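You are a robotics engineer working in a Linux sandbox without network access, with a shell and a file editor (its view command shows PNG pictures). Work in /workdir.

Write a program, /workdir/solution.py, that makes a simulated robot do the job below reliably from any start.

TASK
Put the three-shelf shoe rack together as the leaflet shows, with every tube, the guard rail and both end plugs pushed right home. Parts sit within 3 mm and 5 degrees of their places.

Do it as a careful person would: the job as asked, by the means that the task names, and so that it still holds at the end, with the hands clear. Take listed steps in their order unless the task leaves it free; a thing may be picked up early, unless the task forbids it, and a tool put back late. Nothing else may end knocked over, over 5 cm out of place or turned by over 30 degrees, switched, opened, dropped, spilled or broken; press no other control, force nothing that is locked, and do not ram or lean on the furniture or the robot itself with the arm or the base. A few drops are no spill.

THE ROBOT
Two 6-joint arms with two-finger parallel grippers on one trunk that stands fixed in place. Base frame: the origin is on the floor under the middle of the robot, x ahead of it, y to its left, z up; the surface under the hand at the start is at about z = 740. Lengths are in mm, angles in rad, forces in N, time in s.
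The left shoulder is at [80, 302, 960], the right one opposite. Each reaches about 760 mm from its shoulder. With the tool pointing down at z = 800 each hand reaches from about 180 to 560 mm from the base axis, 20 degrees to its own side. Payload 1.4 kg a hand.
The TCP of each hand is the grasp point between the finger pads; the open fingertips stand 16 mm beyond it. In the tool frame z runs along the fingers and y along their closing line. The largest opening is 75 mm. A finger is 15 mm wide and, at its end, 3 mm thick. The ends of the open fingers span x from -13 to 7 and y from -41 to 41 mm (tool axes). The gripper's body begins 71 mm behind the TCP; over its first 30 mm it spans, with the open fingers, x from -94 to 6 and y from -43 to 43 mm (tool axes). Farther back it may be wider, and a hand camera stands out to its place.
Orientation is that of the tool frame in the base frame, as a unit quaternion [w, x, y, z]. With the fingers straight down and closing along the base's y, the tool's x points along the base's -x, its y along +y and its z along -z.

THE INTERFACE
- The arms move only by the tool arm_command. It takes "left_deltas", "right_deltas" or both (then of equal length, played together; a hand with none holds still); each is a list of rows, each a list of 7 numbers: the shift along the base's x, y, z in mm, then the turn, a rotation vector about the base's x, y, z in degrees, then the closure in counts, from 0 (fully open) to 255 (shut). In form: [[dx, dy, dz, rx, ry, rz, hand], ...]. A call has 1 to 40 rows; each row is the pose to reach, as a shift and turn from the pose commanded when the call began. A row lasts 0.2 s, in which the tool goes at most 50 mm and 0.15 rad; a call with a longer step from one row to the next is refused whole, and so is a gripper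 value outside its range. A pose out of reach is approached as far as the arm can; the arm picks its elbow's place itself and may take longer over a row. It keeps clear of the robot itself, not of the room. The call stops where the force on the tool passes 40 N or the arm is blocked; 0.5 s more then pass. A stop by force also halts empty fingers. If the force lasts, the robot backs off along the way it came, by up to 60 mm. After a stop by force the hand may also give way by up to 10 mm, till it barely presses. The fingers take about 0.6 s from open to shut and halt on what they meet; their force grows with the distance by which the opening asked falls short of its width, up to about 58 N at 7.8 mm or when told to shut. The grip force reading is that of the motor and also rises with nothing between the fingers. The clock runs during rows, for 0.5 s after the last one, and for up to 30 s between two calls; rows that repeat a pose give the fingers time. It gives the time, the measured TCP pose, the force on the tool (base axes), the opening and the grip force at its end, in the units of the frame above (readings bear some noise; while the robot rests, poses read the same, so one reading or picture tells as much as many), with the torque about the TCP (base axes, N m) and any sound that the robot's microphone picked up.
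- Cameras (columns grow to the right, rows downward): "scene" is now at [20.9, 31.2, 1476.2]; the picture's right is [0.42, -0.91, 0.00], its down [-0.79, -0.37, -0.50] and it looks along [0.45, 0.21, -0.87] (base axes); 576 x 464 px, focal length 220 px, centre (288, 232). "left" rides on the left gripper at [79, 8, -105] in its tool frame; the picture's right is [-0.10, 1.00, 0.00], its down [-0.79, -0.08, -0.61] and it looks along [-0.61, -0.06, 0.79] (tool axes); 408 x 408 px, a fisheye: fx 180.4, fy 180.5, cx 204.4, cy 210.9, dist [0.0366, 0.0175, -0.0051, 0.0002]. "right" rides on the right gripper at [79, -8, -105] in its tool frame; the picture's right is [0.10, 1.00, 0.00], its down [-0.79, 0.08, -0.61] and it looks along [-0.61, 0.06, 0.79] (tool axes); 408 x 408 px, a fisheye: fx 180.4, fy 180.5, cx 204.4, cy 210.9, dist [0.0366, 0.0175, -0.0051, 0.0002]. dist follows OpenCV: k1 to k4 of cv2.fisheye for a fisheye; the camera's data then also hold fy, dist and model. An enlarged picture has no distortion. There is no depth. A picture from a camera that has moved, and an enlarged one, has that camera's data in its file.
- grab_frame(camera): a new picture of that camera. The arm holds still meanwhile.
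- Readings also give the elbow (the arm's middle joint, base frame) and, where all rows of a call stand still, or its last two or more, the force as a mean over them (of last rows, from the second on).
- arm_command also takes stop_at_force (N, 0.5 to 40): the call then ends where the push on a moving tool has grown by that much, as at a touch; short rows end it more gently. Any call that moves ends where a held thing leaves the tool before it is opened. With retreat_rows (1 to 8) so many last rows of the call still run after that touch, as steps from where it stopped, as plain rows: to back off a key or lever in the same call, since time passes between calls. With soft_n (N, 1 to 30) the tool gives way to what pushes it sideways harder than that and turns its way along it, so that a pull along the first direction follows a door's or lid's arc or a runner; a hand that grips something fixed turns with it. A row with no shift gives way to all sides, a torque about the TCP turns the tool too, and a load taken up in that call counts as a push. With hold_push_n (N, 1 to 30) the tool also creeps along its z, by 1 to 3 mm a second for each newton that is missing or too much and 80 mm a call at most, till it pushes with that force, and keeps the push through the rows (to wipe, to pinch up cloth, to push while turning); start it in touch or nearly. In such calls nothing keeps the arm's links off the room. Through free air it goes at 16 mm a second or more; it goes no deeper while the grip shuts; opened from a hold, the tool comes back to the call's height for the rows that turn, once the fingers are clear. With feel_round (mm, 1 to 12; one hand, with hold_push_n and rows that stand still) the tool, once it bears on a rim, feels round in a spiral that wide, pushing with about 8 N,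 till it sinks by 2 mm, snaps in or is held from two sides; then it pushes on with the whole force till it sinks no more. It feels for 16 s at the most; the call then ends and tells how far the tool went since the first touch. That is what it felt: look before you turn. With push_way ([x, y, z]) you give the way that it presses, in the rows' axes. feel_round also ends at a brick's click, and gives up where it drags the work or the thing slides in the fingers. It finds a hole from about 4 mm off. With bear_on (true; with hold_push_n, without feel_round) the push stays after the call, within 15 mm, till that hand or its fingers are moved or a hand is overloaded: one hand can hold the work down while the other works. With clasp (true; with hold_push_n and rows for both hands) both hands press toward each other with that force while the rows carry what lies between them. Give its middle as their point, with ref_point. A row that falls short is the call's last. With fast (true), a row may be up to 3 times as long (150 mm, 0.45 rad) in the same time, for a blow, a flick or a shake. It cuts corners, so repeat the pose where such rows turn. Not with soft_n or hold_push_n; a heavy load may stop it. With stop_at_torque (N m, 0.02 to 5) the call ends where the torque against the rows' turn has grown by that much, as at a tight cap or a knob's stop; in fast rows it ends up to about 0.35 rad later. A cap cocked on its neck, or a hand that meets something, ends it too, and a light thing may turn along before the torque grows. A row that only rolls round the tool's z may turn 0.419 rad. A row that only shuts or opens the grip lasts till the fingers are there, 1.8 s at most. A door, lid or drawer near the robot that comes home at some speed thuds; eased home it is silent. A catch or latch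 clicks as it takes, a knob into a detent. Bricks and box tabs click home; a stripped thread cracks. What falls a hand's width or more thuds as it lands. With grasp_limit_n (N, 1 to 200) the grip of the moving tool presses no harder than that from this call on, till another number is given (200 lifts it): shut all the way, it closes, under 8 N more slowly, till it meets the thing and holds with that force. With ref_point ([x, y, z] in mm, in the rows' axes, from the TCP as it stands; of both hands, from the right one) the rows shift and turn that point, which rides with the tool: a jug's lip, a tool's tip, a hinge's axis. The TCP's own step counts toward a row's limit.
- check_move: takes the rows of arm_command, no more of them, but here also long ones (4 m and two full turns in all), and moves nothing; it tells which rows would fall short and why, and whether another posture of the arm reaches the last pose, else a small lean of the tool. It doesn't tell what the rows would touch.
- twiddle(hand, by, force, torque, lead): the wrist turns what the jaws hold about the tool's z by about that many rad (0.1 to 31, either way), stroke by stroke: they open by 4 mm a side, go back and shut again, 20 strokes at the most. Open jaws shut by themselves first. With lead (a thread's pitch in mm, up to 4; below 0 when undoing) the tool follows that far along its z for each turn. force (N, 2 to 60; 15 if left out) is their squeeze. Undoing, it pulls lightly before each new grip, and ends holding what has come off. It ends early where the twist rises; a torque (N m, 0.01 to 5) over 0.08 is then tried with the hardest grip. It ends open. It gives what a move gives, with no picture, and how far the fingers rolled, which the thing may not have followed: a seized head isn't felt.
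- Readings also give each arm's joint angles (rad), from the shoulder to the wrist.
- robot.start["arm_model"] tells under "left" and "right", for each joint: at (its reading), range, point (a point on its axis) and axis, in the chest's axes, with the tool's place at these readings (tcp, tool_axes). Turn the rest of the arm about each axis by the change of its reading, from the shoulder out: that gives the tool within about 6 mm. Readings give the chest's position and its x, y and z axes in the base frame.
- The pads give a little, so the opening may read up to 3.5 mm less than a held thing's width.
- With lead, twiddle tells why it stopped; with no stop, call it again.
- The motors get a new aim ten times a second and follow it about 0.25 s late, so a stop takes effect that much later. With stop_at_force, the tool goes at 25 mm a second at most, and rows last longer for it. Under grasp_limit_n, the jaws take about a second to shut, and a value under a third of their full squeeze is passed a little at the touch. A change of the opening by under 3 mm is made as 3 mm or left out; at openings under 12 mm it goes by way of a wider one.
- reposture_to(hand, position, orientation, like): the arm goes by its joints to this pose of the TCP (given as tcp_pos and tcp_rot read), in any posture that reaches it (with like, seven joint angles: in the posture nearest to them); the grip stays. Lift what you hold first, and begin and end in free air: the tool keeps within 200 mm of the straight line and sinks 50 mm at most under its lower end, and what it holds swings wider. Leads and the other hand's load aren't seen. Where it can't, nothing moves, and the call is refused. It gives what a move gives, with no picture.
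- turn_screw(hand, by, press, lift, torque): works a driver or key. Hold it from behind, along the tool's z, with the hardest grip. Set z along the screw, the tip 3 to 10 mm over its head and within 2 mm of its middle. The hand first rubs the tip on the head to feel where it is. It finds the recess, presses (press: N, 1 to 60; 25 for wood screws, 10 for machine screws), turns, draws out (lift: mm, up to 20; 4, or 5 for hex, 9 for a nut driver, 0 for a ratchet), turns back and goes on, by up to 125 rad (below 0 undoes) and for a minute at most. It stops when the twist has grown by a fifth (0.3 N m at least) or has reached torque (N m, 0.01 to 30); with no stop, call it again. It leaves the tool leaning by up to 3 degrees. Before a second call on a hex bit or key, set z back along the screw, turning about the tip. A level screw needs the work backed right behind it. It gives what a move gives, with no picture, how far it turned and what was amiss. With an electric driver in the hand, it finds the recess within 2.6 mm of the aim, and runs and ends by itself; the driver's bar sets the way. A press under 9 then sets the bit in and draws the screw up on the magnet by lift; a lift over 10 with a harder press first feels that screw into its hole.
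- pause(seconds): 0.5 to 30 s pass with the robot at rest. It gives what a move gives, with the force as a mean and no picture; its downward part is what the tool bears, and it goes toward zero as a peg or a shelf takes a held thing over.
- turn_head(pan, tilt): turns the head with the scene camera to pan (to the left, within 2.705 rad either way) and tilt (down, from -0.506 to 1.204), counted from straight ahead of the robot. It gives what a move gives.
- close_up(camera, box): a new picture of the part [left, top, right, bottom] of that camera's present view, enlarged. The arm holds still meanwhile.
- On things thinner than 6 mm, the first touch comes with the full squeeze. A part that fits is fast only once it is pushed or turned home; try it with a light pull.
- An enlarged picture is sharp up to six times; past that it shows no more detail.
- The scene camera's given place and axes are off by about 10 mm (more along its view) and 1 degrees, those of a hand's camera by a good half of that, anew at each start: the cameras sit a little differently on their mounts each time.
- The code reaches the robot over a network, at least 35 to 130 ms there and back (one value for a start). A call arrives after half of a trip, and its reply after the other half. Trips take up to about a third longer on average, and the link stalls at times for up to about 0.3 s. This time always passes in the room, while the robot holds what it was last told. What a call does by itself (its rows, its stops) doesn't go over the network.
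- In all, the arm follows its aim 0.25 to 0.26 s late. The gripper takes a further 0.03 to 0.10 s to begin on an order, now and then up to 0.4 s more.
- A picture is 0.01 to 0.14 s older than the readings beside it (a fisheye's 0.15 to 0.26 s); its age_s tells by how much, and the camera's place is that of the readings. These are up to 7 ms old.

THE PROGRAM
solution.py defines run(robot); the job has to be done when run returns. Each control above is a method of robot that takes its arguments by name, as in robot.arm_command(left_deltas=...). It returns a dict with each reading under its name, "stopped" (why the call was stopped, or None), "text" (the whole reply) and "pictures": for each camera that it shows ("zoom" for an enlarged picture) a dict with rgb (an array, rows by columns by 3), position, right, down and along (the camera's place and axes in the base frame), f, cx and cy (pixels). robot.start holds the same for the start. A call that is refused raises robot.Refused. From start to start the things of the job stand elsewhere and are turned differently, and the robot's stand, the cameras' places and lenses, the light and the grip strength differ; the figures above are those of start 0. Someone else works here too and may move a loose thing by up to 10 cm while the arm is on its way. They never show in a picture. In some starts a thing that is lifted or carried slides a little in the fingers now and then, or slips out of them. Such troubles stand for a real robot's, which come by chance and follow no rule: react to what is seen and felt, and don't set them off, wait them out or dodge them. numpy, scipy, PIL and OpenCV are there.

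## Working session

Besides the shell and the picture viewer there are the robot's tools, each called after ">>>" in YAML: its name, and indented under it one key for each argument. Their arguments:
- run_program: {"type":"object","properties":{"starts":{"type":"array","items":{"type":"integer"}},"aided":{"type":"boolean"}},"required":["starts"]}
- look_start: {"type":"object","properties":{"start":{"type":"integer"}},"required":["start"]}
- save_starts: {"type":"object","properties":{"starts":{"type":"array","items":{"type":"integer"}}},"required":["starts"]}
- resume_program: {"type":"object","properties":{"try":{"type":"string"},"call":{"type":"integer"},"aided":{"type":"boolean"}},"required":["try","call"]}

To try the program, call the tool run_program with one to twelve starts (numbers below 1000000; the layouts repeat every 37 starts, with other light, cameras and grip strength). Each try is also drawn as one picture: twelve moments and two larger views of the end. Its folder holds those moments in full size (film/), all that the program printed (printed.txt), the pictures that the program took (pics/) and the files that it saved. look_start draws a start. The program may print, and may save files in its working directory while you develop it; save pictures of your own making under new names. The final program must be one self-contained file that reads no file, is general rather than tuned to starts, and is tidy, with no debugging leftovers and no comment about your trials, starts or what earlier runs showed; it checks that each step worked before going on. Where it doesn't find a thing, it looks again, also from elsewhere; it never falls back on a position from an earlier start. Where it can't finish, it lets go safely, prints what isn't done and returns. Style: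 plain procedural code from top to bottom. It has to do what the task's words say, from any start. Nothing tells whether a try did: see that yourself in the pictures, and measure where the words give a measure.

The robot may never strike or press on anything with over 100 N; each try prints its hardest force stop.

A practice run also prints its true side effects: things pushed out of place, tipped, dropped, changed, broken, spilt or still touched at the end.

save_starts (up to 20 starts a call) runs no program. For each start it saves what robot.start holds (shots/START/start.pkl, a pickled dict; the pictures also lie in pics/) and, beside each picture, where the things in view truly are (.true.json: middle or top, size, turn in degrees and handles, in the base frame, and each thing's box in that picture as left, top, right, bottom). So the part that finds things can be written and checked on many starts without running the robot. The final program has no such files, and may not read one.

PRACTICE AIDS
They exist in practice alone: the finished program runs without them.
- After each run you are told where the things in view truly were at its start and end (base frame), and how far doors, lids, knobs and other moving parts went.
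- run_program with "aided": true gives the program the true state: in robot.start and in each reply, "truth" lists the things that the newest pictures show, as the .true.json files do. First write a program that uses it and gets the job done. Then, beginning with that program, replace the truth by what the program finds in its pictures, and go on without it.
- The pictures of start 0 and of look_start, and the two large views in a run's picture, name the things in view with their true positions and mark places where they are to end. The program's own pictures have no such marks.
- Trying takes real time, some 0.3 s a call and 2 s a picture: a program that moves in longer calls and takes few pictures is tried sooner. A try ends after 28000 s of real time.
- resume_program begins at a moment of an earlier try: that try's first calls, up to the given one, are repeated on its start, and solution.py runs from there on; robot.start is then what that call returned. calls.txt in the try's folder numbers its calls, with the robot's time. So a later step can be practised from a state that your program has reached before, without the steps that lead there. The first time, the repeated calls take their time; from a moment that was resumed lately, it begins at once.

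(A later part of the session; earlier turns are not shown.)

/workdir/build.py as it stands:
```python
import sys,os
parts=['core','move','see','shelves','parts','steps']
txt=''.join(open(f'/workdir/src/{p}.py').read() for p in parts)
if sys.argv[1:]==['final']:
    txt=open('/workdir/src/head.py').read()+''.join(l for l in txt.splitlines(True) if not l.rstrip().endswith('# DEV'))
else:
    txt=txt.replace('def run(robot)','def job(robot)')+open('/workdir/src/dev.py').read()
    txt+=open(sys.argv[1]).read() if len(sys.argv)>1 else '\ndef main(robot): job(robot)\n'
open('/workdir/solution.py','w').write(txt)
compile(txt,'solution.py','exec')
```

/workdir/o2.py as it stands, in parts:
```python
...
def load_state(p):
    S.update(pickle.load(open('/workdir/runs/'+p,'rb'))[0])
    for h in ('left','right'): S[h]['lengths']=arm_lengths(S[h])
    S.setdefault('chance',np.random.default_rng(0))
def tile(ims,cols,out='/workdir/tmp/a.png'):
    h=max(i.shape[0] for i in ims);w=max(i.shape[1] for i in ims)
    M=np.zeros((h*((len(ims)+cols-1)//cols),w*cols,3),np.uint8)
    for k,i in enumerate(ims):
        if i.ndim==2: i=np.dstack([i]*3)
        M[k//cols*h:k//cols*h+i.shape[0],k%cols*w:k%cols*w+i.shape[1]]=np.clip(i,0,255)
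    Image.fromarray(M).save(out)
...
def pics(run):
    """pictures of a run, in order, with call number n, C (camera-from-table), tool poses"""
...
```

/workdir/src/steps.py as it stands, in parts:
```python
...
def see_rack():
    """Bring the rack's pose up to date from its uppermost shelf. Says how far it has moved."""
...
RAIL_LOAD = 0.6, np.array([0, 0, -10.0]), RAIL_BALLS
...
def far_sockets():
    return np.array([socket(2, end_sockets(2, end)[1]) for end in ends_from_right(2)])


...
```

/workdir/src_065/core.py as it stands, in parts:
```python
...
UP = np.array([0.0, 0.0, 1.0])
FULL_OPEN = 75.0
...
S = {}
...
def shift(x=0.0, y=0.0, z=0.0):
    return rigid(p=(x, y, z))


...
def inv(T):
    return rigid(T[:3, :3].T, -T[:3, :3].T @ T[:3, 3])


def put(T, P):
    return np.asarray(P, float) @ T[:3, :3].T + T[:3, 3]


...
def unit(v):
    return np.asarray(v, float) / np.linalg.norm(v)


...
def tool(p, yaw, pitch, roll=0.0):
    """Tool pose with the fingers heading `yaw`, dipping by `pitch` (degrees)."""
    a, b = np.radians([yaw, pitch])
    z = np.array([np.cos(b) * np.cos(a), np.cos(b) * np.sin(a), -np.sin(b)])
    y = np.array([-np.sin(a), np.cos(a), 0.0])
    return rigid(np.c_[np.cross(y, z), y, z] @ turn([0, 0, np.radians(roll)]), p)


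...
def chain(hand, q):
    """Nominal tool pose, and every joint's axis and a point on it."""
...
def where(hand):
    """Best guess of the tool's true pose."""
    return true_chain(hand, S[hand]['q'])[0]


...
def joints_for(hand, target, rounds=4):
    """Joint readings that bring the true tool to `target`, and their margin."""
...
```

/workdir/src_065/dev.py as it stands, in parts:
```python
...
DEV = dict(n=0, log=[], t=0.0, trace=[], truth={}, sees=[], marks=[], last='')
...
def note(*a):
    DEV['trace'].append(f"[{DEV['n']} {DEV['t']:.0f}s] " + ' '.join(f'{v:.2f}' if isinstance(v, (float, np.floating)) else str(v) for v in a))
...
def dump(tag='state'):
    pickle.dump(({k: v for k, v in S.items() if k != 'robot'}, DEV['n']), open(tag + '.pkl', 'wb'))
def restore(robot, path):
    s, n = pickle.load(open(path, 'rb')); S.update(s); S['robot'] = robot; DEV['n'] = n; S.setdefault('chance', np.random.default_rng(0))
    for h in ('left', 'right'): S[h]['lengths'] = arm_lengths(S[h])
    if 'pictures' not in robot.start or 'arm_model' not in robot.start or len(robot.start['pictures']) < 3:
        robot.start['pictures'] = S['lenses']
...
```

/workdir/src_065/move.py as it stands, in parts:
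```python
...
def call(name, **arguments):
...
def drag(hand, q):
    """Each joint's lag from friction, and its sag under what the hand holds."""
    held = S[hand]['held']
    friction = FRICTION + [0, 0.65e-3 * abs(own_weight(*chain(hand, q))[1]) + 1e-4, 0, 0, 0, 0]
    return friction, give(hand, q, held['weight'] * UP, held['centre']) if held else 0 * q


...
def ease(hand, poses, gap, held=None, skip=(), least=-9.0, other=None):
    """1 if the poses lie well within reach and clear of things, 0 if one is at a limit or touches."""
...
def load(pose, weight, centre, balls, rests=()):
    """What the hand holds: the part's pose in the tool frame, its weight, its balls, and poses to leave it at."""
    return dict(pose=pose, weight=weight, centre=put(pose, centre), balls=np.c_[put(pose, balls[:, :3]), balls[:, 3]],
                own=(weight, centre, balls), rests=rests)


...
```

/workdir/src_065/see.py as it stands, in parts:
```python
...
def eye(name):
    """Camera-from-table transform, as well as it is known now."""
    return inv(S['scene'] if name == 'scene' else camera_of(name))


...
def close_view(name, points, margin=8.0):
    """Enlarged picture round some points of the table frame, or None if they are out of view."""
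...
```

View /workdir/runs/069_start419/film.png

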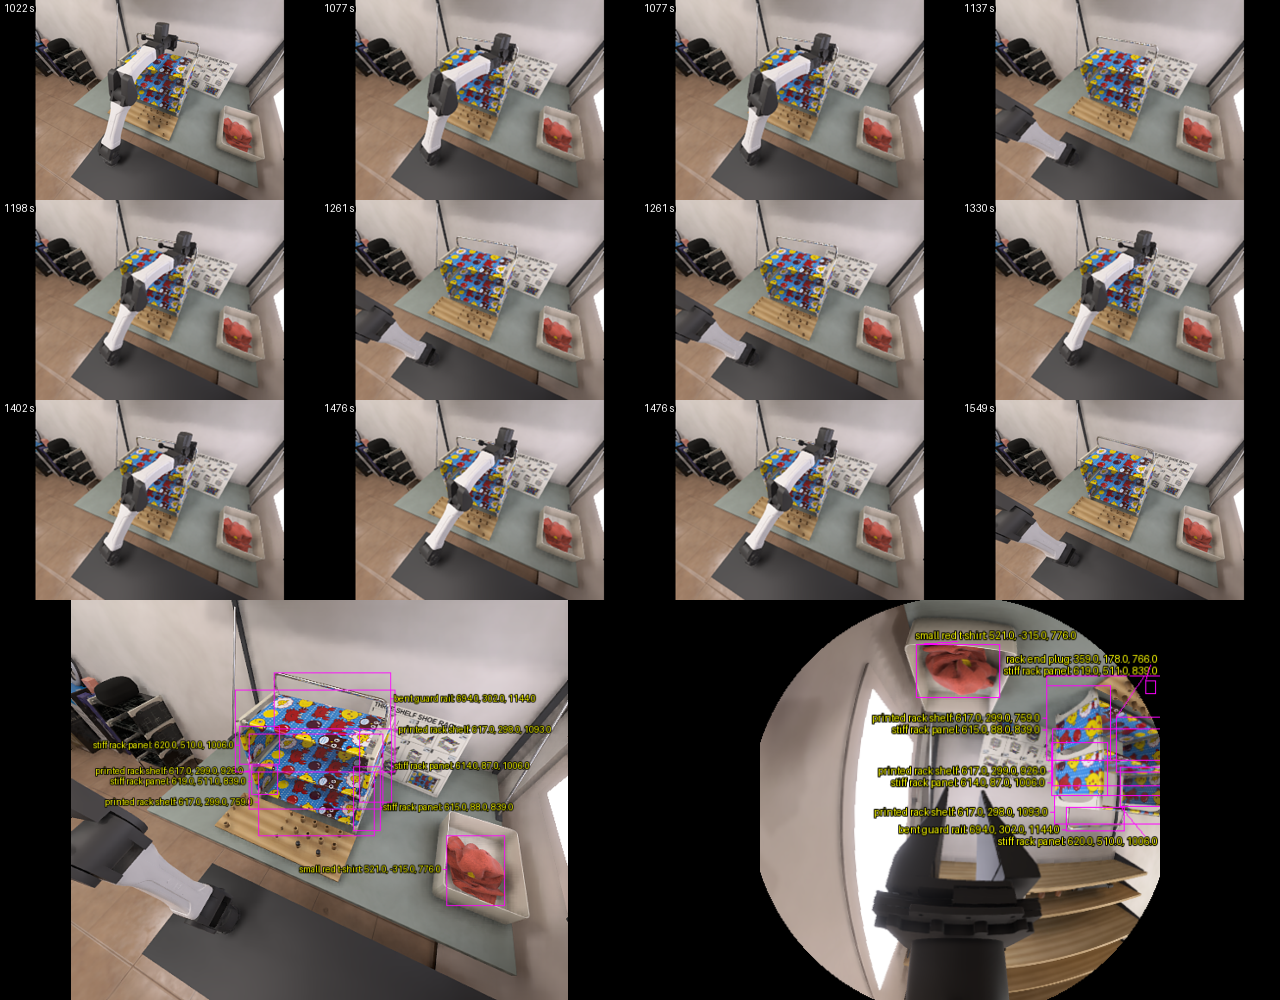

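```bash
cd /workdir && sed -n 499,556p src/steps.py; sed -n 683,740p src/steps.py; sed -n 196,240p src/parts.py; grep -n "^def close_view" -A28 src/*.py | cut -d- -f3- ; grep -n "^def unhidden" -A24 src/*.py | cut -d- -f3-; grep -n "^def take_marks" -A28 src/*.py | cut -d- -f3-; grep -n "SOCKET_MOUTH =\|SOCKET_DEPTH =\|SOCKET_DEPTH,\|TUBE_RADIUS =\|TUBE_RADIUS," src/*.py | head -5
```

```text
def see_tube_over(level, k):
    """Measure the held tube against a socket, with the hand's camera and the scene camera."""
    T, mouth, skip = held_at('left'), socket(level, k), [('rack', level)]
    near = close_view('left', [mouth - 3 * UP, put(T, [0, 0, -115])], 14)
    far = close_view('scene', [mouth, put(T, [0, 0, -60])], 22)
    sight_mouth('left', near, mouth, SOCKET_MOUTH)
    beliefs = []
    for slid in (1, 2.5):
        belief = held_belief('left', slid * np.array([3, 2, 3]), [0.7, 2 * slid, 0.7])
        T = belief['T']  # DEV
        seen = [see_sides(belief, near, [0, 0, -155], [0, 0, -112], TUBE_RADIUS, skip),
                see_end(belief, near, TUBE_TIP, -UP, TUBE_RADIUS, skip, plain=True)]
        add_arm_doubt(belief, 'left')
        seen += [see_sides(belief, far, [0, 0, -155], [0, 0, -60], TUBE_RADIUS, skip),
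                 see_end(belief, far, TUBE_TIP, -UP, TUBE_RADIUS, skip, plain=True)]
        told('tube', belief, T, TUBE_TIP)  # DEV
        beliefs.append((sum(seen), belief))
        if seen[0] and seen[2] and (seen[1] or seen[3]):
            break
    seen_held('left', max(beliefs, key=lambda b: b[0])[1]['T'])
    held_truth('tube', [0, 0, -82.5])  # DEV


def upright_at(T, point, own=(0, 0, 0)):
    """The pose T, stood upright by the least turn and moved so that its own point lies at `point`."""
    T = rigid(turn(np.cross(T[:3, 2], UP)) @ T[:3, :3])
    return shift(*point - put(T, own)) @ T


def insert_tube(level, k):
    """Lower the held tube into socket k till it stands on the socket's floor."""
    for offset in ((0, 0), (0, 0), (3.5, 0), (-3.5, 0), (0, 3.5), (0, -3.5)):
        check_rack()
        see_tube_over(level, k)
        mouth, tip = socket(level, k) + [*offset, 0], put(S['left']['held']['pose'], TUBE_TIP)
        at_mouth = tool_for('left', upright_at(held_at('left'), mouth, TUBE_TIP))
        height = put(where('left'), tip)[2] - mouth[2]
        if height < 6:
            rise('left', 10 - height, 8)
        line('left', shift(z=9) @ at_mouth, 6)
        settle('left', shift(z=6) @ at_mouth, tip)
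        line('left', shift(z=-14) @ at_mouth, 3.5, touch=True)
        depth = mouth[2] - put(where('left'), tip)[2]
        note('insert', DEV['e'], put(where('left'), tip) - mouth)  # DEV
        if depth > 6:
            line('left', shift(z=-SOCKET_DEPTH - 1) @ at_mouth, 5, touch=True)
            bear_down('left', 12)
            depth = mouth[2] - put(where('left'), tip)[2]
            note('  deeper', put(where('left'), tip) - mouth)  # DEV
            if abs(depth - SOCKET_DEPTH) < 5.5:
                return
        line('left', shift(z=12) @ at_mouth, 8)
        line('left', beside_socket(level, k) @ shift(z=-SOCKET_DEPTH) @ at_mouth, 8)
    raise Failed('a tube does not go into its socket')




def far_sleeve_shows(T, q):
    """1 if the left arm, in this posture, leaves the scene camera a clear view of the far sleeve of a panel at T."""
    centres, radii = balls('left', q, S['left']['gap'], None)
    sight = np.linspace(S['scene'][:3, 3], put(T, [FAR_SLEEVE - 8 * UP, FAR_SLEEVE + SLEEVE_DOWN]), 60).reshape(-1, 3)
    return min(1, (cdist(sight, centres) - radii).min() / 22)


def far_sleeve_in_sight():
    """Points along the held panel's far sleeve that the hand's camera sees past the near sleeve and the fingers."""
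    T, camera = held_at('left'), camera_of('left')[:3, 3]
    centres, radii = (v[FIRST_FINGER_BALL:FIRST_LOAD_BALL] for v in present_balls('left'))
    aside = put(inv(T), camera)[1]
    points = np.linspace(FAR_SLEEVE - 115 * UP, FAR_SLEEVE - 8 * UP, 16)
    sight = np.linspace(camera, put(T, points + [0, np.copysign(SLEEVE_RADIUS, aside), 0]), 60)
    free = (np.linalg.norm(sight[:, :, None] - centres, axis=3) > radii).all((0, 2))
    points = points[np.cumprod(free) > 0]
    return points if abs(aside) > 20 and len(points) > 8 else points[:0]


def see_far_sleeve(belief, whole=None):
    """Work the far sleeve's outer edge into a belief about the held panel, from a camera that shows it."""
    T, points = belief['T'], far_sleeve_in_sight()
    if far_sleeve_shows(T, S['left']['q']) > 0.5:
        whole = whole or close_view('scene', put(T, [FAR_SLEEVE, FAR_SLEEVE + SLEEVE_DOWN]), 40)
        if see_cloth_edge(belief, whole, FAR_SLEEVE - 115 * UP, FAR_SLEEVE - 8 * UP, SLEEVE_RADIUS):
            return True
    if not len(points):
        return False
    return see_cloth_edge(belief, close_view('left', put(T, points), 40), points[0], points[-1], SLEEVE_RADIUS)


def see_held_panel(mouth=None):
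    """Measure how the panel lies in the fingers. With `mouth`, measure it against that top of a tube."""
    T, skip = held_at('left'), named('post')
    near_end = put(T, NEAR_SLEEVE + SLEEVE_DOWN)
    close = close_view('left', [near_end if mouth is None else mouth, near_end + 62 * UP], 14)
    corners = [NEAR_SLEEVE - 30 * UP, FAR_SLEEVE, NEAR_SLEEVE + SLEEVE_DOWN, FAR_SLEEVE + SLEEVE_DOWN]
    whole = close_view('scene', put(T, corners), 36)
    if mouth is not None:
        sight_mouth('left', close, mouth, TUBE_MOUTH)
    belief = held_belief('left', [2.5, 2, 2.5], [1, 1.5, 1])
    belief['cov'] += carried(spread(0, [0, 0, 3]), shift(HALF_WIDTH))
    T = belief['T']  # DEV
    see_sides(belief, close, NEAR_SLEEVE - 115 * UP, NEAR_SLEEVE - 60 * UP, SLEEVE_RADIUS, skip, 0.5)
    see_end(belief, close, NEAR_SLEEVE + SLEEVE_DOWN, -UP, SLEEVE_RADIUS, skip)
    add_arm_doubt(belief, 'left')
    see_sides(belief, whole, NEAR_SLEEVE - 115 * UP, NEAR_SLEEVE - 12 * UP, SLEEVE_RADIUS, skip, 0.5)
    see_end(belief, whole, NEAR_SLEEVE + SLEEVE_DOWN, -UP, SLEEVE_RADIUS, skip)
    see_far_sleeve(belief, whole)
    told('panel', belief, T, NEAR_SLEEVE + SLEEVE_DOWN, FAR_SLEEVE + SLEEVE_DOWN)  # DEV
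    seen_held('left', belief['T'])
    held_truth('panel', [0, 0, -61])  # DEV


def see_panel_twist():
    """Measure how far the held panel has turned about its near sleeve. Says how far that puts the far one off."""
def add_arm_doubt(belief, hand):
    """Widen a belief that rests on a hand's camera by how well that camera's place is known."""
    H = camera_slopes(hand)
    belief['cov'] = belief['cov'] + carried(3 * H @ S[hand]['cov'] @ H.T, eye(hand) @ belief['T'])


def sight_mouth(hand, picture, point, kind):
    """Let the arm learn from an opening whose place is known."""
    seen, score = find_ring(picture, picture['from'], point, 7, *kind[:3]) if picture else (point, 0)
    DEV['sees'].append(f"sight {score:.2f} {seen - point}")  # DEV
    if score > kind[3]:
        learn_point(hand, picture, point, seen)


def openings(picture, z, radius, wall, outer, least):
    """Dark round openings that lie level at height z, as (place, score), best first."""
    height, width = picture['rgb'].shape[:2]
    plane = picture['from'] @ shift(z=z)
    corners = on_plane(picture, plane, np.array([[0, 0], [width, 0], [0, height], [width, height]], float))
    centre, reach = (corners.min(0) + corners.max(0)) / 2, min(np.ptp(corners, axis=0).max() / 2, 300)
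    scores = ring_scores(picture, plane, centre, reach, radius, wall, 0.8, outer)
    best = np.argwhere((scores == cv2.dilate(scores, np.ones((11, 11), np.uint8))) & (scores > least))
    found = [(centre + [*(u[::-1] - len(scores) // 2) * 0.8, z], scores[tuple(u)]) for u in best]
    return sorted(found, key=lambda f: -f[1])


def blueness(picture, P):
    """Share of some points of the table frame that show the blue of the cloth."""
    colours, inside = sample(picture, put(picture['from'], np.reshape(P, (1, -1, 3))))
    return np.mean(inside & (colours[..., 2] + 4 > 1.45 * (colours[..., 0] + 4)))


def distinct(found, apart):
    """The best of every cluster of (place, score, ...), best first."""
    kept = []
    for one in sorted(found, key=lambda f: -f[1]):
        if all(np.linalg.norm(one[0] - other[0]) > apart for other in kept):
            kept.append(one)
    return kept


# ---------------------------------------------------------------- the loose parts
# A tube's frame lies at its top. A panel's lies in the middle of its upper edge
# and the rail's in the middle of its bar, with x along them. All have z up.

src/see.py:68:def close_view(name, points, margin=8.0):
    """Enlarged picture round some points of the table frame, or None if they are out of view."""
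    lens = S['lenses'][name]
    size = np.array(lens['rgb'].shape[1::-1])
    v = put(eye(name), np.reshape(points, (-1, 3)))
    v = v[v[:, 2] > 0.42 * np.linalg.norm(v, axis=1)]
    u = pixels(lens, v)
    u = u[(u > 0).all(1) & (u < size).all(1)]
    if not len(u):
        return None
    pad = margin * lens['f'] / (v[:, 2] if name == 'scene' else np.linalg.norm(v, axis=1)).min()
    middle, half = (u.min(0) + u.max(0)) / 2, np.maximum(np.ptp(u, axis=0) / 2 + pad, 14)
    border = 0 if name == 'scene' else 7
    low, high = np.maximum(middle - half, border), np.minimum(middle + half, size - border)
    picture = call('close_up', camera=name, box=[int(round(b)) for b in (*low, *high)])['pictures']['zoom']
    picture['eye'], picture['from'] = name, eye(name)
    return picture


def peak(score):
    """Sub-pixel place of the best score, and that score; -1 if it lies on the border."""
    j, i = np.unravel_index(np.argmax(score), score.shape)
    if not (0 < j < score.shape[0] - 1 and 0 < i < score.shape[1] - 1):
        return np.array([i, j], float), -1.0
    w = score[j - 1:j + 2, i - 1:i + 2].astype(float)
    slope = np.array([w[1, 2] - w[1, 0], w[2, 1] - w[0, 1]]) / 2
    mixed = (w[2, 2] + w[0, 0] - w[0, 2] - w[2, 0]) / 4
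    bend = np.array([[w[1, 2] + w[1, 0] - 2 * w[1, 1], mixed], [mixed, w[2, 1] + w[0, 1] - 2 * w[1, 1]]])
    return np.array([i, j]) + np.clip(-np.linalg.solve(bend - 1e-9 * np.eye(2), slope), -1, 1), score[j, i]
src/parts.py:101:def unhidden(picture, points, skip):
    """Which points of the table frame are hidden neither by things nor by an arm."""
    towards = inv(picture['from'])[:3, 3] - points
    length = np.linalg.norm(towards, axis=1, keepdims=True)
    towards = towards / length * np.minimum(length - 25, 400)
    along = points[:, None] + towards[:, None] * np.linspace(0.04, 1, 60)[:, None]
    hiding = [name not in skip and name != 'board' for name in S['boxes']]
    free = distances(along.reshape(-1, 3))[hiding].min(0, initial=99) > 1
    for hand in {'left', 'right'} - {picture['eye']}:
        centres, radii = balls(hand, S[hand]['q'], S[hand]['gap'], None)
        free &= (np.linalg.norm(along.reshape(-1, 1, 3) - centres, axis=2) > radii + 3).all(1)
    return free.reshape(len(points), -1).all(1)


def see_sides(belief, picture, A, B, radius, skip=(), tolerance=0.3):
    points = np.linspace(A, B, 16)
    points = points[unhidden(picture, put(belief['T'], points), skip)] if picture else points[:0]
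    if len(points) < 5:
        return False
    T, A, B = picture['from'] @ belief['T'], points[0], points[-1]
    side = unit(np.cross(B - A, A - inv(T)[:3, 3]))
    reach = 1.5 + 3 * np.sqrt(max(side @ point_doubt(belief, p) @ side for p in (A, B)))
    lever = np.cross((B - A) / 2, side)
    tilt = 0.7 + 3 * np.sqrt(lever @ belief['cov'][3:, 3:] @ lever)
    marks, score, miss = rod_sides(picture, T, A, B, radius, reach, tilt)
src/parts.py:81:def take_marks(belief, marks, tolerance=0.3):
    """Work marks into a belief, unless they are at odds with it."""
    T, prior = belief['T'], belief['cov']
    x, information, left = fit(lambda x: np.array([(pixels(p, put(p['from'] @ T @ nudge(x), point)) - seen) @ normal
                                                   for p, point, seen, normal in marks]), prior, tolerance)
    surprise = x @ np.linalg.solve(prior, x) + left @ left / tolerance ** 2
    DEV['marks'].append((DEV['n'], [(m[0].get('n'), m[2]) for m in marks]))  # DEV
    DEV['last'] = f'{surprise:.0f}'  # DEV
    if surprise > 20:
        return False
    belief.update(T=T @ nudge(x), cov=np.linalg.inv(information + np.linalg.inv(prior)))
    return True


def point_doubt(belief, point):
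    """Covariance of a point of the part, in the part's axes."""
    J = np.c_[np.eye(3), np.cross(np.eye(3), point).T]
    return J @ belief['cov'] @ J.T


def unhidden(picture, points, skip):
    """Which points of the table frame are hidden neither by things nor by an arm."""
    towards = inv(picture['from'])[:3, 3] - points
    length = np.linalg.norm(towards, axis=1, keepdims=True)
    towards = towards / length * np.minimum(length - 25, 400)
    along = points[:, None] + towards[:, None] * np.linspace(0.04, 1, 60)[:, None]
    hiding = [name not in skip and name != 'board' for name in S['boxes']]
    free = distances(along.reshape(-1, 3))[hiding].min(0, initial=99) > 1
    for hand in {'left', 'right'} - {picture['eye']}:
src/parts.py:242:TUBE_LENGTH, TUBE_RADIUS = 165.0, 5.0
src/parts.py:253:    neck = rod_sides(picture, T, [0, 0, -8], [0, 0, -30], TUBE_RADIUS, 1.5, 0.6)[1]
src/parts.py:254:    shaft = rod_sides(picture, T, [0, 0, -8], [0, 0, -135], TUBE_RADIUS, 4, 3.5)[1]
src/parts.py:295:            marks, score, miss = rod_sides(picture, picture['from'] @ T, [-150, 0, 0], [150, 0, 0], TUBE_RADIUS, 12, 12)
src/steps.py:5:PITCH, SOCKET_DEPTH = 167.0, 18.0
```

```bash
cd /workdir && cat > exp_r3.py <<'E'
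def rail_truth(tag):
    call('close_up', camera='scene', box=[0, 0, 576, 464])
    T = DEV['truth']; T = T['things'] if isinstance(T, dict) else T
    for t in T:
        if 'rail' in t['name'] or ('shelf' in t['name'] and t['centre'][2] > 1050): note('   TRUE', tag, {k: v for k, v in t.items() if k not in ('box',)})
def main(robot):
    restore(robot, '/workdir/runs/067_start419/top_shelf.pkl')
    DEV['reply'] = robot.start
    call('pause', seconds=0.5)
    for h in ('left', 'right'):
        S[h]['command'] = chain(h, S[h]['q'])[0]
    S['left']['closure'] = 255
    S['right']['closure'] = int(round(255 * (1 - S['right']['gap'] / FULL_OPEN)))
    S['rail'] = None
    S['left']['held'] = load(inv(tool(np.zeros(3), -90, 10, 90)), *RAIL_LOAD, [np.eye(4)])
    S['left']['command'] = chain('left', S['left']['q'] + drag('left', S['left']['q'])[1])[0]
    rail_truth('start')
    see_rack()
    mouths = far_sockets()
    call('grab_frame', camera='left')
    close_view('left', [mouths[0], mouths[0] + 80 * UP], 25)
    close_view('scene', [mouths[0], mouths[0] + 80 * UP], 25)
    dump('hover')
E
python3 build.py exp_r3.py
```

```text
(no output)
```

>>> resume_program:
  try: "066_start419"
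  call: 543
  aided: true

```text
start 419: the program ran to its end; ended at 1024 s after 6 calls; force stops 0; side effects: rack rail is still touched; picture: runs/070_start419/film.png
truly, at the start (base frame, mm): printed rack shelf middle [664.0, 364.0, 759.0], turned -88.0 degrees; printed rack shelf middle [555.0, 771.0, 759.0], turned 2.0 degrees; printed rack shelf middle [536.0, -66.0, 759.0], turned -1.0 degrees; upright rack tube middle [411.0, 291.0, 833.0], turned -91.0 degrees; upright rack tube middle [410.0, 240.0, 833.0], turned -91.0 degrees; upright rack tube middle [409.0, 188.0, 833.0], turned -91.0 degrees; upright rack tube middle [408.0, 135.0, 833.0], turned -91.0 degrees; upright rack tube middle [467.0, 290.0, 833.0], turned -91.0 degrees; upright rack tube middle [466.0, 238.0, 833.0], turned -91.0 degrees; upright rack tube middle [465.0, 186.0, 833.0], turned -91.0 degrees; upright rack tube middle [464.0, 134.0, 833.0], turned -91.0 degrees; stiff rack panel middle [365.0, 463.0, 812.0], turned -91.0 degrees; stiff rack panel middle [402.0, 462.0, 812.0], turned -91.0 degrees; stiff rack panel middle [439.0, 461.0, 812.0], turned -91.0 degrees; stiff rack panel middle [476.0, 461.0, 812.0], turned -91.0 degrees; rack end plug middle [361.0, 258.0, 766.0], turned -91.0 degrees
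truly, at the end (base frame, mm): printed rack shelf middle [617.0, 299.0, 759.0], turned -91.0 degrees; printed rack shelf middle [618.0, 300.0, 926.0], turned -91.0 degrees; printed rack shelf middle [617.0, 299.0, 1093.0], turned -91.0 degrees; stiff rack panel middle [620.0, 511.0, 839.0], turned 179.0 degrees; stiff rack panel middle [620.0, 512.0, 1006.0], turned 179.0 degrees; stiff rack panel middle [615.0, 89.0, 1006.0], turned 179.0 degrees; stiff rack panel middle [616.0, 88.0, 839.0], turned 179.0 degrees; rack end plug middle [359.0, 178.0, 766.0], turned -91.0 degrees; bent guard rail middle [728.0, 296.0, 1162.0], turned -91.0 degrees; wooden grill knob middle [831.0, 255.0, 1537.0], turned 180.0 degrees; wooden grill knob middle [831.0, 155.0, 1537.0], turned 180.0 degrees; grill bar board middle [939.0, 205.0, 1513.0], turned -90.0 degrees; small red t-shirt middle [521.0, -315.0, 776.0], its own corners (two of the hem, then the upper outer ends) [[525.0, -394.0, 745.0], [517.0, -322.0, 745.0], [619.0, -266.0, 745.0], [444.0, -370.0, 745.0]], the middle of its top edge [544.0, -231.0, 749.0], 20% lying open
```

```bash
cd /workdir && cut -c1-330 runs/070_start419/trace.txt; ls runs/070_start419/pics; cat > tmp/k4.py <<'E'
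exec(open('/workdir/o2.py').read())
P=pics('070_start419')[-3:]
ims=[cv2.resize(p['rgb'],(640,640),interpolation=cv2.INTER_CUBIC) for p in P]
tile(ims,3)
E
python3 tmp/k4.py
```

```text
[493 1023s]    TRUE start {'name': 'printed rack shelf', 'centre': [617.0, 299.0, 1093.0], 'size': [440.0, 244.0, 38.0], 'yaw': -91.0, 'tilt': 0, 'foot_top_z': [1074.0, 1112.0]}
[493 1023s]    TRUE start {'name': 'bent guard rail', 'centre': [728.0, 296.0, 1162.0], 'size': [436.0, 10.0, 82.0], 'yaw': -91.0, 'tilt': 1, 'foot_top_z': [1119.0, 1205.0]}
[494 1023s] see_shelf 36 [ 602.44  301.81 1111.99   -0.      0.    -90.34]
601_zoom.json
601_zoom.png
603_zoom.json
603_zoom.png
604_zoom.json
604_zoom.png
605_left.json
605_left.png
606_zoom.json
606_zoom.png
607_zoom.json
607_zoom.png
```

View /workdir/tmp/a.png

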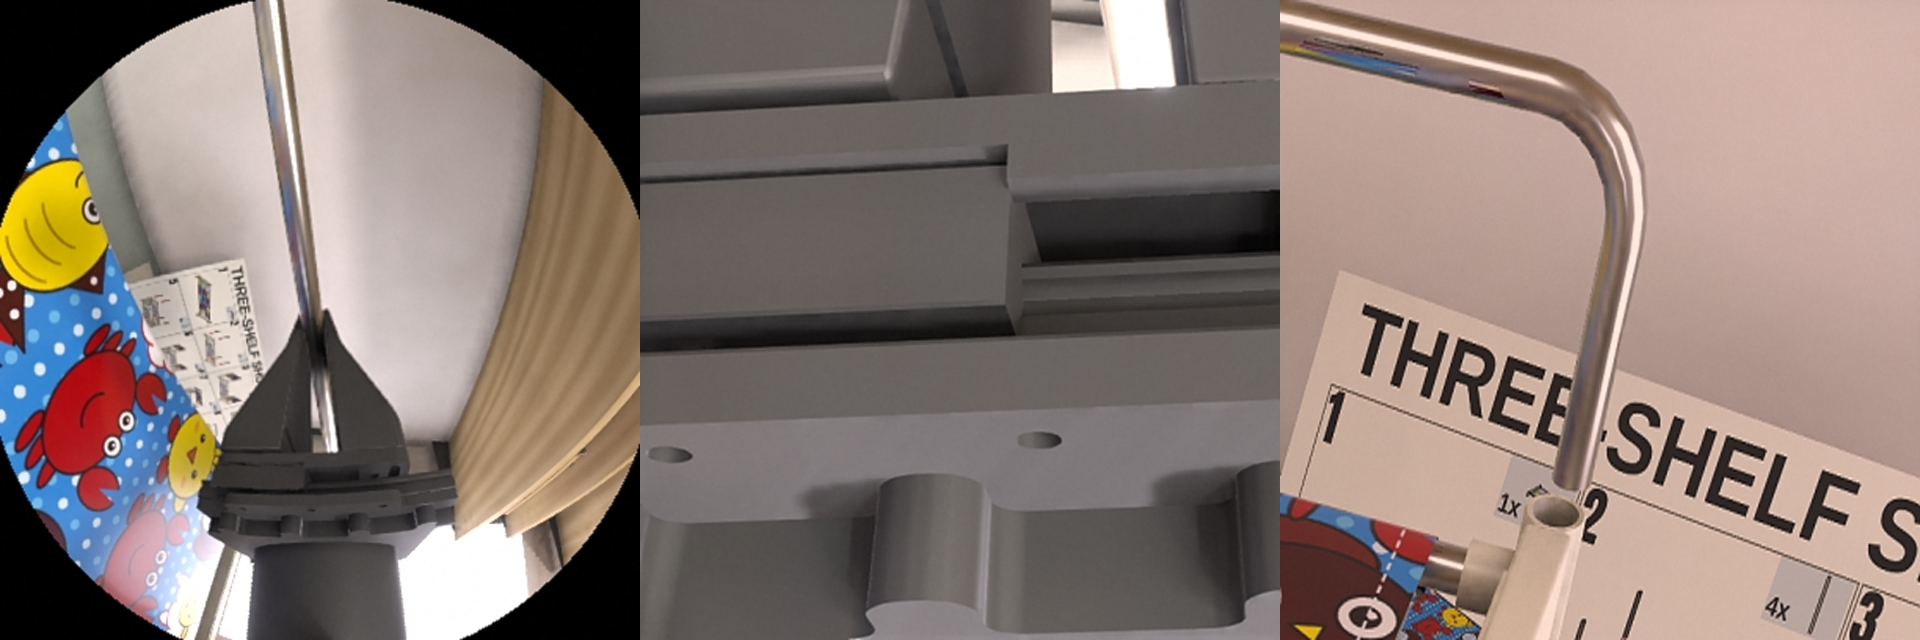

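```bash
cd /workdir && sed -n 62,83p src/steps.py; grep -n "^def find_ring" -A12 src/*.py | cut -d- -f3-; grep -n "^def learn_point" -A14 src/*.py | cut -d- -f3-; grep -n "SOCKET_MOUTH" src/*.py | head -3; cat > tmp/k5.py <<'E'
exec(open('/workdir/o2.py').read())
for run in sys.argv[1:]:
    load_state(run+'/top_shelf.pkl')
    point=far_sockets()[0]
    print(run, point, where('right')[:3,3])
    for heading in (45,60,75,90):
        row=[]
        for dip,pitch in ((30,30),(30,15),(35,35),(35,20)):
            for d in (200,260,320):
                G=tool(point-d*tool(point,heading,dip)[:3,2],heading,pitch)@shift(*-S['right']['mount'][:3,3])
                row.append(round(float(ease('right',[G],26)),1))
        print(heading,row)
E
python3 tmp/k5.py 067_start419 067_start405 065_start397 065_start388
```

```text
def radial(hand, heading, radius, z, pitch, yaw=0.0, roll=0.0):
    """Tool pose given round the arm's foot."""
    a = np.radians(heading)
    p = np.r_[S[hand]['point'][0][:2] + radius * np.array([np.cos(a), np.sin(a)]), z]
    return tool(p, heading + yaw, pitch, roll)


def park(hand):
    """Take a hand out of the scene camera's way. What it holds stays as upright as it is."""
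    heading, arm = 80 if hand == 'left' else 0, S[hand]
    target = radial(hand, 100, 450, 1030, 45) if hand == 'left' else radial(hand, heading, 185, 1120, 35)
    if arm['held']:
        R = turn([0, 0, np.radians(heading) - np.arctan2(*where(hand)[1::-1, 2])]) @ where(hand)[:3, :3]
        options = [(0, rigid(R, radial(hand, heading, radius, z, 0)[:3, 3]))
                   for radius in (270, 360, 450) for z in (1060, 1140)]
        target = easiest(options, lambda G, least: ease(hand, [G], arm['gap'], arm['held'], least=least), -99)[0]
    if np.abs(reach(hand, target) - arm['q']).max() > 0.05:
        travel(hand, target)


src/see.py:117:def find_ring(picture, T, centre, reach, radius=6.8, wall=1.9, outer=0.6, arc=1.0):
    centre = np.array(centre, float)
    for reach, spacing in ((reach, 0.5), (1.5, 0.25)):
        scores, k = ring_scores(picture, T, centre, reach, radius, wall, spacing, outer, arc), round(reach / spacing)
        tops = np.argwhere((scores == cv2.dilate(scores, np.ones((3, 3), np.uint8)))[1:-1, 1:-1]) + 1
        if not len(tops):
            return centre, -1.0
        j, i = max(tops, key=lambda u: scores[tuple(u)] - 0.12 * ((u - k) ** 2).sum() / k ** 2)
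        u, score = peak(scores[j - 1:j + 2, i - 1:i + 2])
        centre[:2] += (u - 1 + [i, j] - k) * spacing
    return centre, score


src/see.py:234:def learn_point(hand, picture, point, seen):
    """Teach the arm that its camera shows a known point of the table frame where it had placed `seen`."""
    C, pixel = picture['from'], pixels(picture, put(picture['from'], seen))
    x, information, _ = fit(lambda x: pixels(picture, put(inv(nudge(x)) @ C, point)) - pixel,
                            spread(30, 0.01), 0.25 * picture['f'] / put(C, point)[2])
    learn_arm(hand, inv(C) @ nudge(x), np.linalg.inv(information + np.linalg.inv(spread(100, 30))))
    picture['from'] = eye(hand)


def locate_hand(hand, faces, rough=False):
    """Find the hand's camera against shelf prints at known places and teach that to the arm."""
    copy, C = S['print'], eye(hand)
    H = camera_slopes(hand)
    prior = 4 * H @ S[hand]['cov'] @ H.T + spread(1.0, 0.15)
    start = C
src/parts.py:247:SOCKET_MOUTH, TUBE_MOUTH, SLEEVE_MOUTH = (6.8, 1.9, 0.25, 0.6), (5.4, 2.4, 0, 0.7), (7.0, 2.2, 0.15, 0.5)
src/steps.py:506:    sight_mouth('left', near, mouth, SOCKET_MOUTH)
src/steps.py:1121:                    seen, score = find_ring(picture, picture['from'], mouth, 5, *SOCKET_MOUTH[:3])
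067_start419 [ 719.38   85.4  1111.99] [ 242.96 -298.5  1121.27]
45 [-16.5, -14.7, -13.4, -11.6, -10.0, -9.0, -20.0, -18.6, -17.8, -15.0, -13.9, -13.3]
60 [-18.7, -17.5, -16.9, -13.9, -12.9, -12.4, -22.0, -21.2, -21.0, -17.1, -16.6, -16.6]
75 [-22.7, -22.7, -23.3, -18.0, -18.1, -19.0, -25.6, -25.9, -26.9, -21.1, -21.7, -22.9]
90 [-29.0, -30.5, -32.8, -25.0, -27.3, -30.6, -31.2, -32.9, -35.3, -27.8, -30.2, -33.4]
067_start405 [ 633.89   87.59 1111.99] [ 244.   -298.68 1119.39]
45 [-8.0, -6.9, -6.4, -3.8, -2.9, -2.7, -11.1, -10.4, -10.2, -6.8, -6.4, -6.5]
60 [-9.4, -8.8, -8.7, -5.2, -4.8, -4.9, -12.4, -12.1, -12.5, -8.2, -8.2, -8.7]
75 [-12.4, -12.7, -13.6, -8.3, -8.7, -9.8, -15.1, -15.7, -17.0, -11.2, -12.0, -13.5]
90 [-17.4, -19.0, -21.4, -13.6, -15.9, -19.4, -19.6, -21.4, -23.9, -16.3, -18.7, -22.1]
065_start397 [ 753.14   92.29 1112.  ] [ 245.47 -299.73 1119.58]
45 [-17.4, -15.5, -14.2, -12.4, -10.8, -9.7, -20.9, -19.5, -18.6, -15.9, -14.6, -14.0]
60 [-19.7, -18.5, -17.9, -14.8, -13.8, -13.3, -23.0, -22.2, -22.0, -18.1, -17.5, -17.5]
75 [-23.9, -23.9, -24.5, -19.1, -19.2, -20.1, -26.8, -27.2, -28.1, -22.3, -22.8, -24.1]
90 [-30.4, -32.1, -34.4, -26.3, -28.8, -32.3, -32.6, -34.4, -36.9, -29.2, -31.7, -35.1]
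065_start388 [ 683.71   85.96 1112.  ] [ 245.01 -299.89 1120.56]
45 [-12.0, -10.5, -9.6, -7.4, -6.2, -5.5, -15.2, -14.2, -13.7, -10.6, -9.8, -9.6]
60 [-13.8, -12.9, -12.6, -9.3, -8.6, -8.5, -16.9, -16.4, -16.5, -12.4, -12.1, -12.4]
75 [-17.4, -17.5, -18.3, -12.9, -13.2, -14.2, -20.2, -20.7, -21.8, -15.9, -16.6, -18.1]
90 [-23.1, -24.7, -27.1, -19.2, -21.6, -25.0, -25.2, -27.1, -29.5, -21.9, -24.4, -27.7]
```

```bash
cd /workdir && cat > tmp/k6.py <<'E'
exec(open('/workdir/o2.py').read())
import time
for run in sys.argv[1:]:
    load_state(run+'/top_shelf.pkl')
    point=far_sockets()[0]
    print(run, point)
    res=[]
    for heading in (40,50,60,70):
      for dip in (20,25,30):
        for d in (250,330,410,490):
          best=(-99,)
          for roll in (-90,-60,60,90):
            for yaw in (-30,-15,0,15,30):
              for pitch in (-10,0,10):
                G=tool(point-d*tool(point,heading,dip)[:3,2],heading+yaw,pitch,roll)@shift(*-S['right']['mount'][:3,3])
                v=unit(put(inv(G@S['right']['mount']),point))
                if v[2]<np.cos(np.radians(52)) or v[1]>0.0: continue
                e=min(1,joints_for('right',G,2)[1]/0.12)
                if e>best[0]: best=(round(float(e),1),roll,yaw,pitch)
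          res.append(best)
        print(heading,dip,res[-4:])
E
python3 tmp/k6.py 065_start397 067_start405
```

```text
065_start397 [ 753.14   92.29 1112.  ]
40 20 [(1.0, -90, -30, -10), (1.0, -90, -30, -10), (1.0, -90, -30, -10), (1.0, -90, -30, -10)]
40 25 [(1.0, -90, -15, -10), (1.0, -90, -30, -10), (1.0, -90, -30, -10), (1.0, -90, -30, -10)]
40 30 [(1.0, -90, 0, -10), (1.0, -90, -30, -10), (1.0, -90, -30, -10), (1.0, -90, -30, -10)]
50 20 [(1.0, -90, -30, -10), (1.0, -90, -30, -10), (1.0, -90, -30, -10), (1.0, -90, -30, -10)]
50 25 [(1.0, -90, -30, -10), (1.0, -90, -30, -10), (1.0, -90, -30, -10), (1.0, -90, -30, -10)]
50 30 [(1.0, -90, -15, -10), (1.0, -90, -30, -10), (1.0, -90, -30, -10), (1.0, -90, -30, -10)]
60 20 [(1.0, -90, -30, -10), (1.0, -90, -30, -10), (1.0, -90, -30, -10), (1.0, -90, -30, -10)]
60 25 [(1.0, -90, -30, -10), (1.0, -90, -30, -10), (1.0, -90, -30, -10), (1.0, -90, -30, -10)]
60 30 [(1.0, -90, -15, -10), (1.0, -90, -30, -10), (1.0, -90, -30, -10), (1.0, -90, -30, -10)]
70 20 [(1.0, -90, -30, -10), (1.0, -90, -30, -10), (1.0, -90, -30, -10), (1.0, -90, -30, -10)]
70 25 [(1.0, -90, -30, -10), (1.0, -90, -30, -10), (1.0, -90, -30, -10), (1.0, -90, -30, -10)]
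70 30 [(1.0, -90, -15, -10), (1.0, -90, -30, -10), (1.0, -90, -30, -10), (1.0, -90, -30, -10)]
067_start405 [ 633.89   87.59 1111.99]
40 20 [(1.0, -90, -30, -10), (1.0, -90, -30, -10), (1.0, -90, -30, -10), (1.0, -90, -30, -10)]
40 25 [(1.0, -90, -30, -10), (1.0, -90, -30, -10), (1.0, -90, -30, -10), (1.0, -90, -30, -10)]
40 30 [(1.0, -90, -30, -10), (1.0, -90, -30, -10), (1.0, -90, -30, -10), (1.0, -90, -30, -10)]
50 20 [(1.0, -90, -30, -10), (1.0, -90, -30, -10), (1.0, -90, -30, -10), (1.0, -90, -30, -10)]
50 25 [(1.0, -90, -30, -10), (1.0, -90, -30, -10), (1.0, -90, -30, -10), (1.0, -90, -30, -10)]
50 30 [(1.0, -90, -30, -10), (1.0, -90, -30, -10), (1.0, -90, -30, -10), (1.0, -90, -30, -10)]
60 20 [(1.0, -90, -30, -10), (1.0, -90, -30, -10), (1.0, -90, -30, -10), (1.0, -90, -30, -10)]
60 25 [(1.0, -90, -30, -10), (1.0, -90, -30, -10), (1.0, -90, -30, -10), (1.0, -90, -30, -10)]
60 30 [(1.0, -90, -30, -10), (1.0, -90, -30, -10), (1.0, -90, -30, -10), (1.0, -90, -30, -10)]
70 20 [(1.0, -90, -30, -10), (1.0, -90, -30, -10), (1.0, -90, -30, -10), (1.0, -90, -30, -10)]
70 25 [(1.0, -90, -30, -10), (1.0, -90, -30, -10), (1.0, -90, -30, -10), (1.0, -90, -30, -10)]
70 30 [(1.0, -90, -30, -10), (1.0, -90, -30, -10), (1.0, -90, -30, -10), (1.0, -90, -30, -10)]
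```

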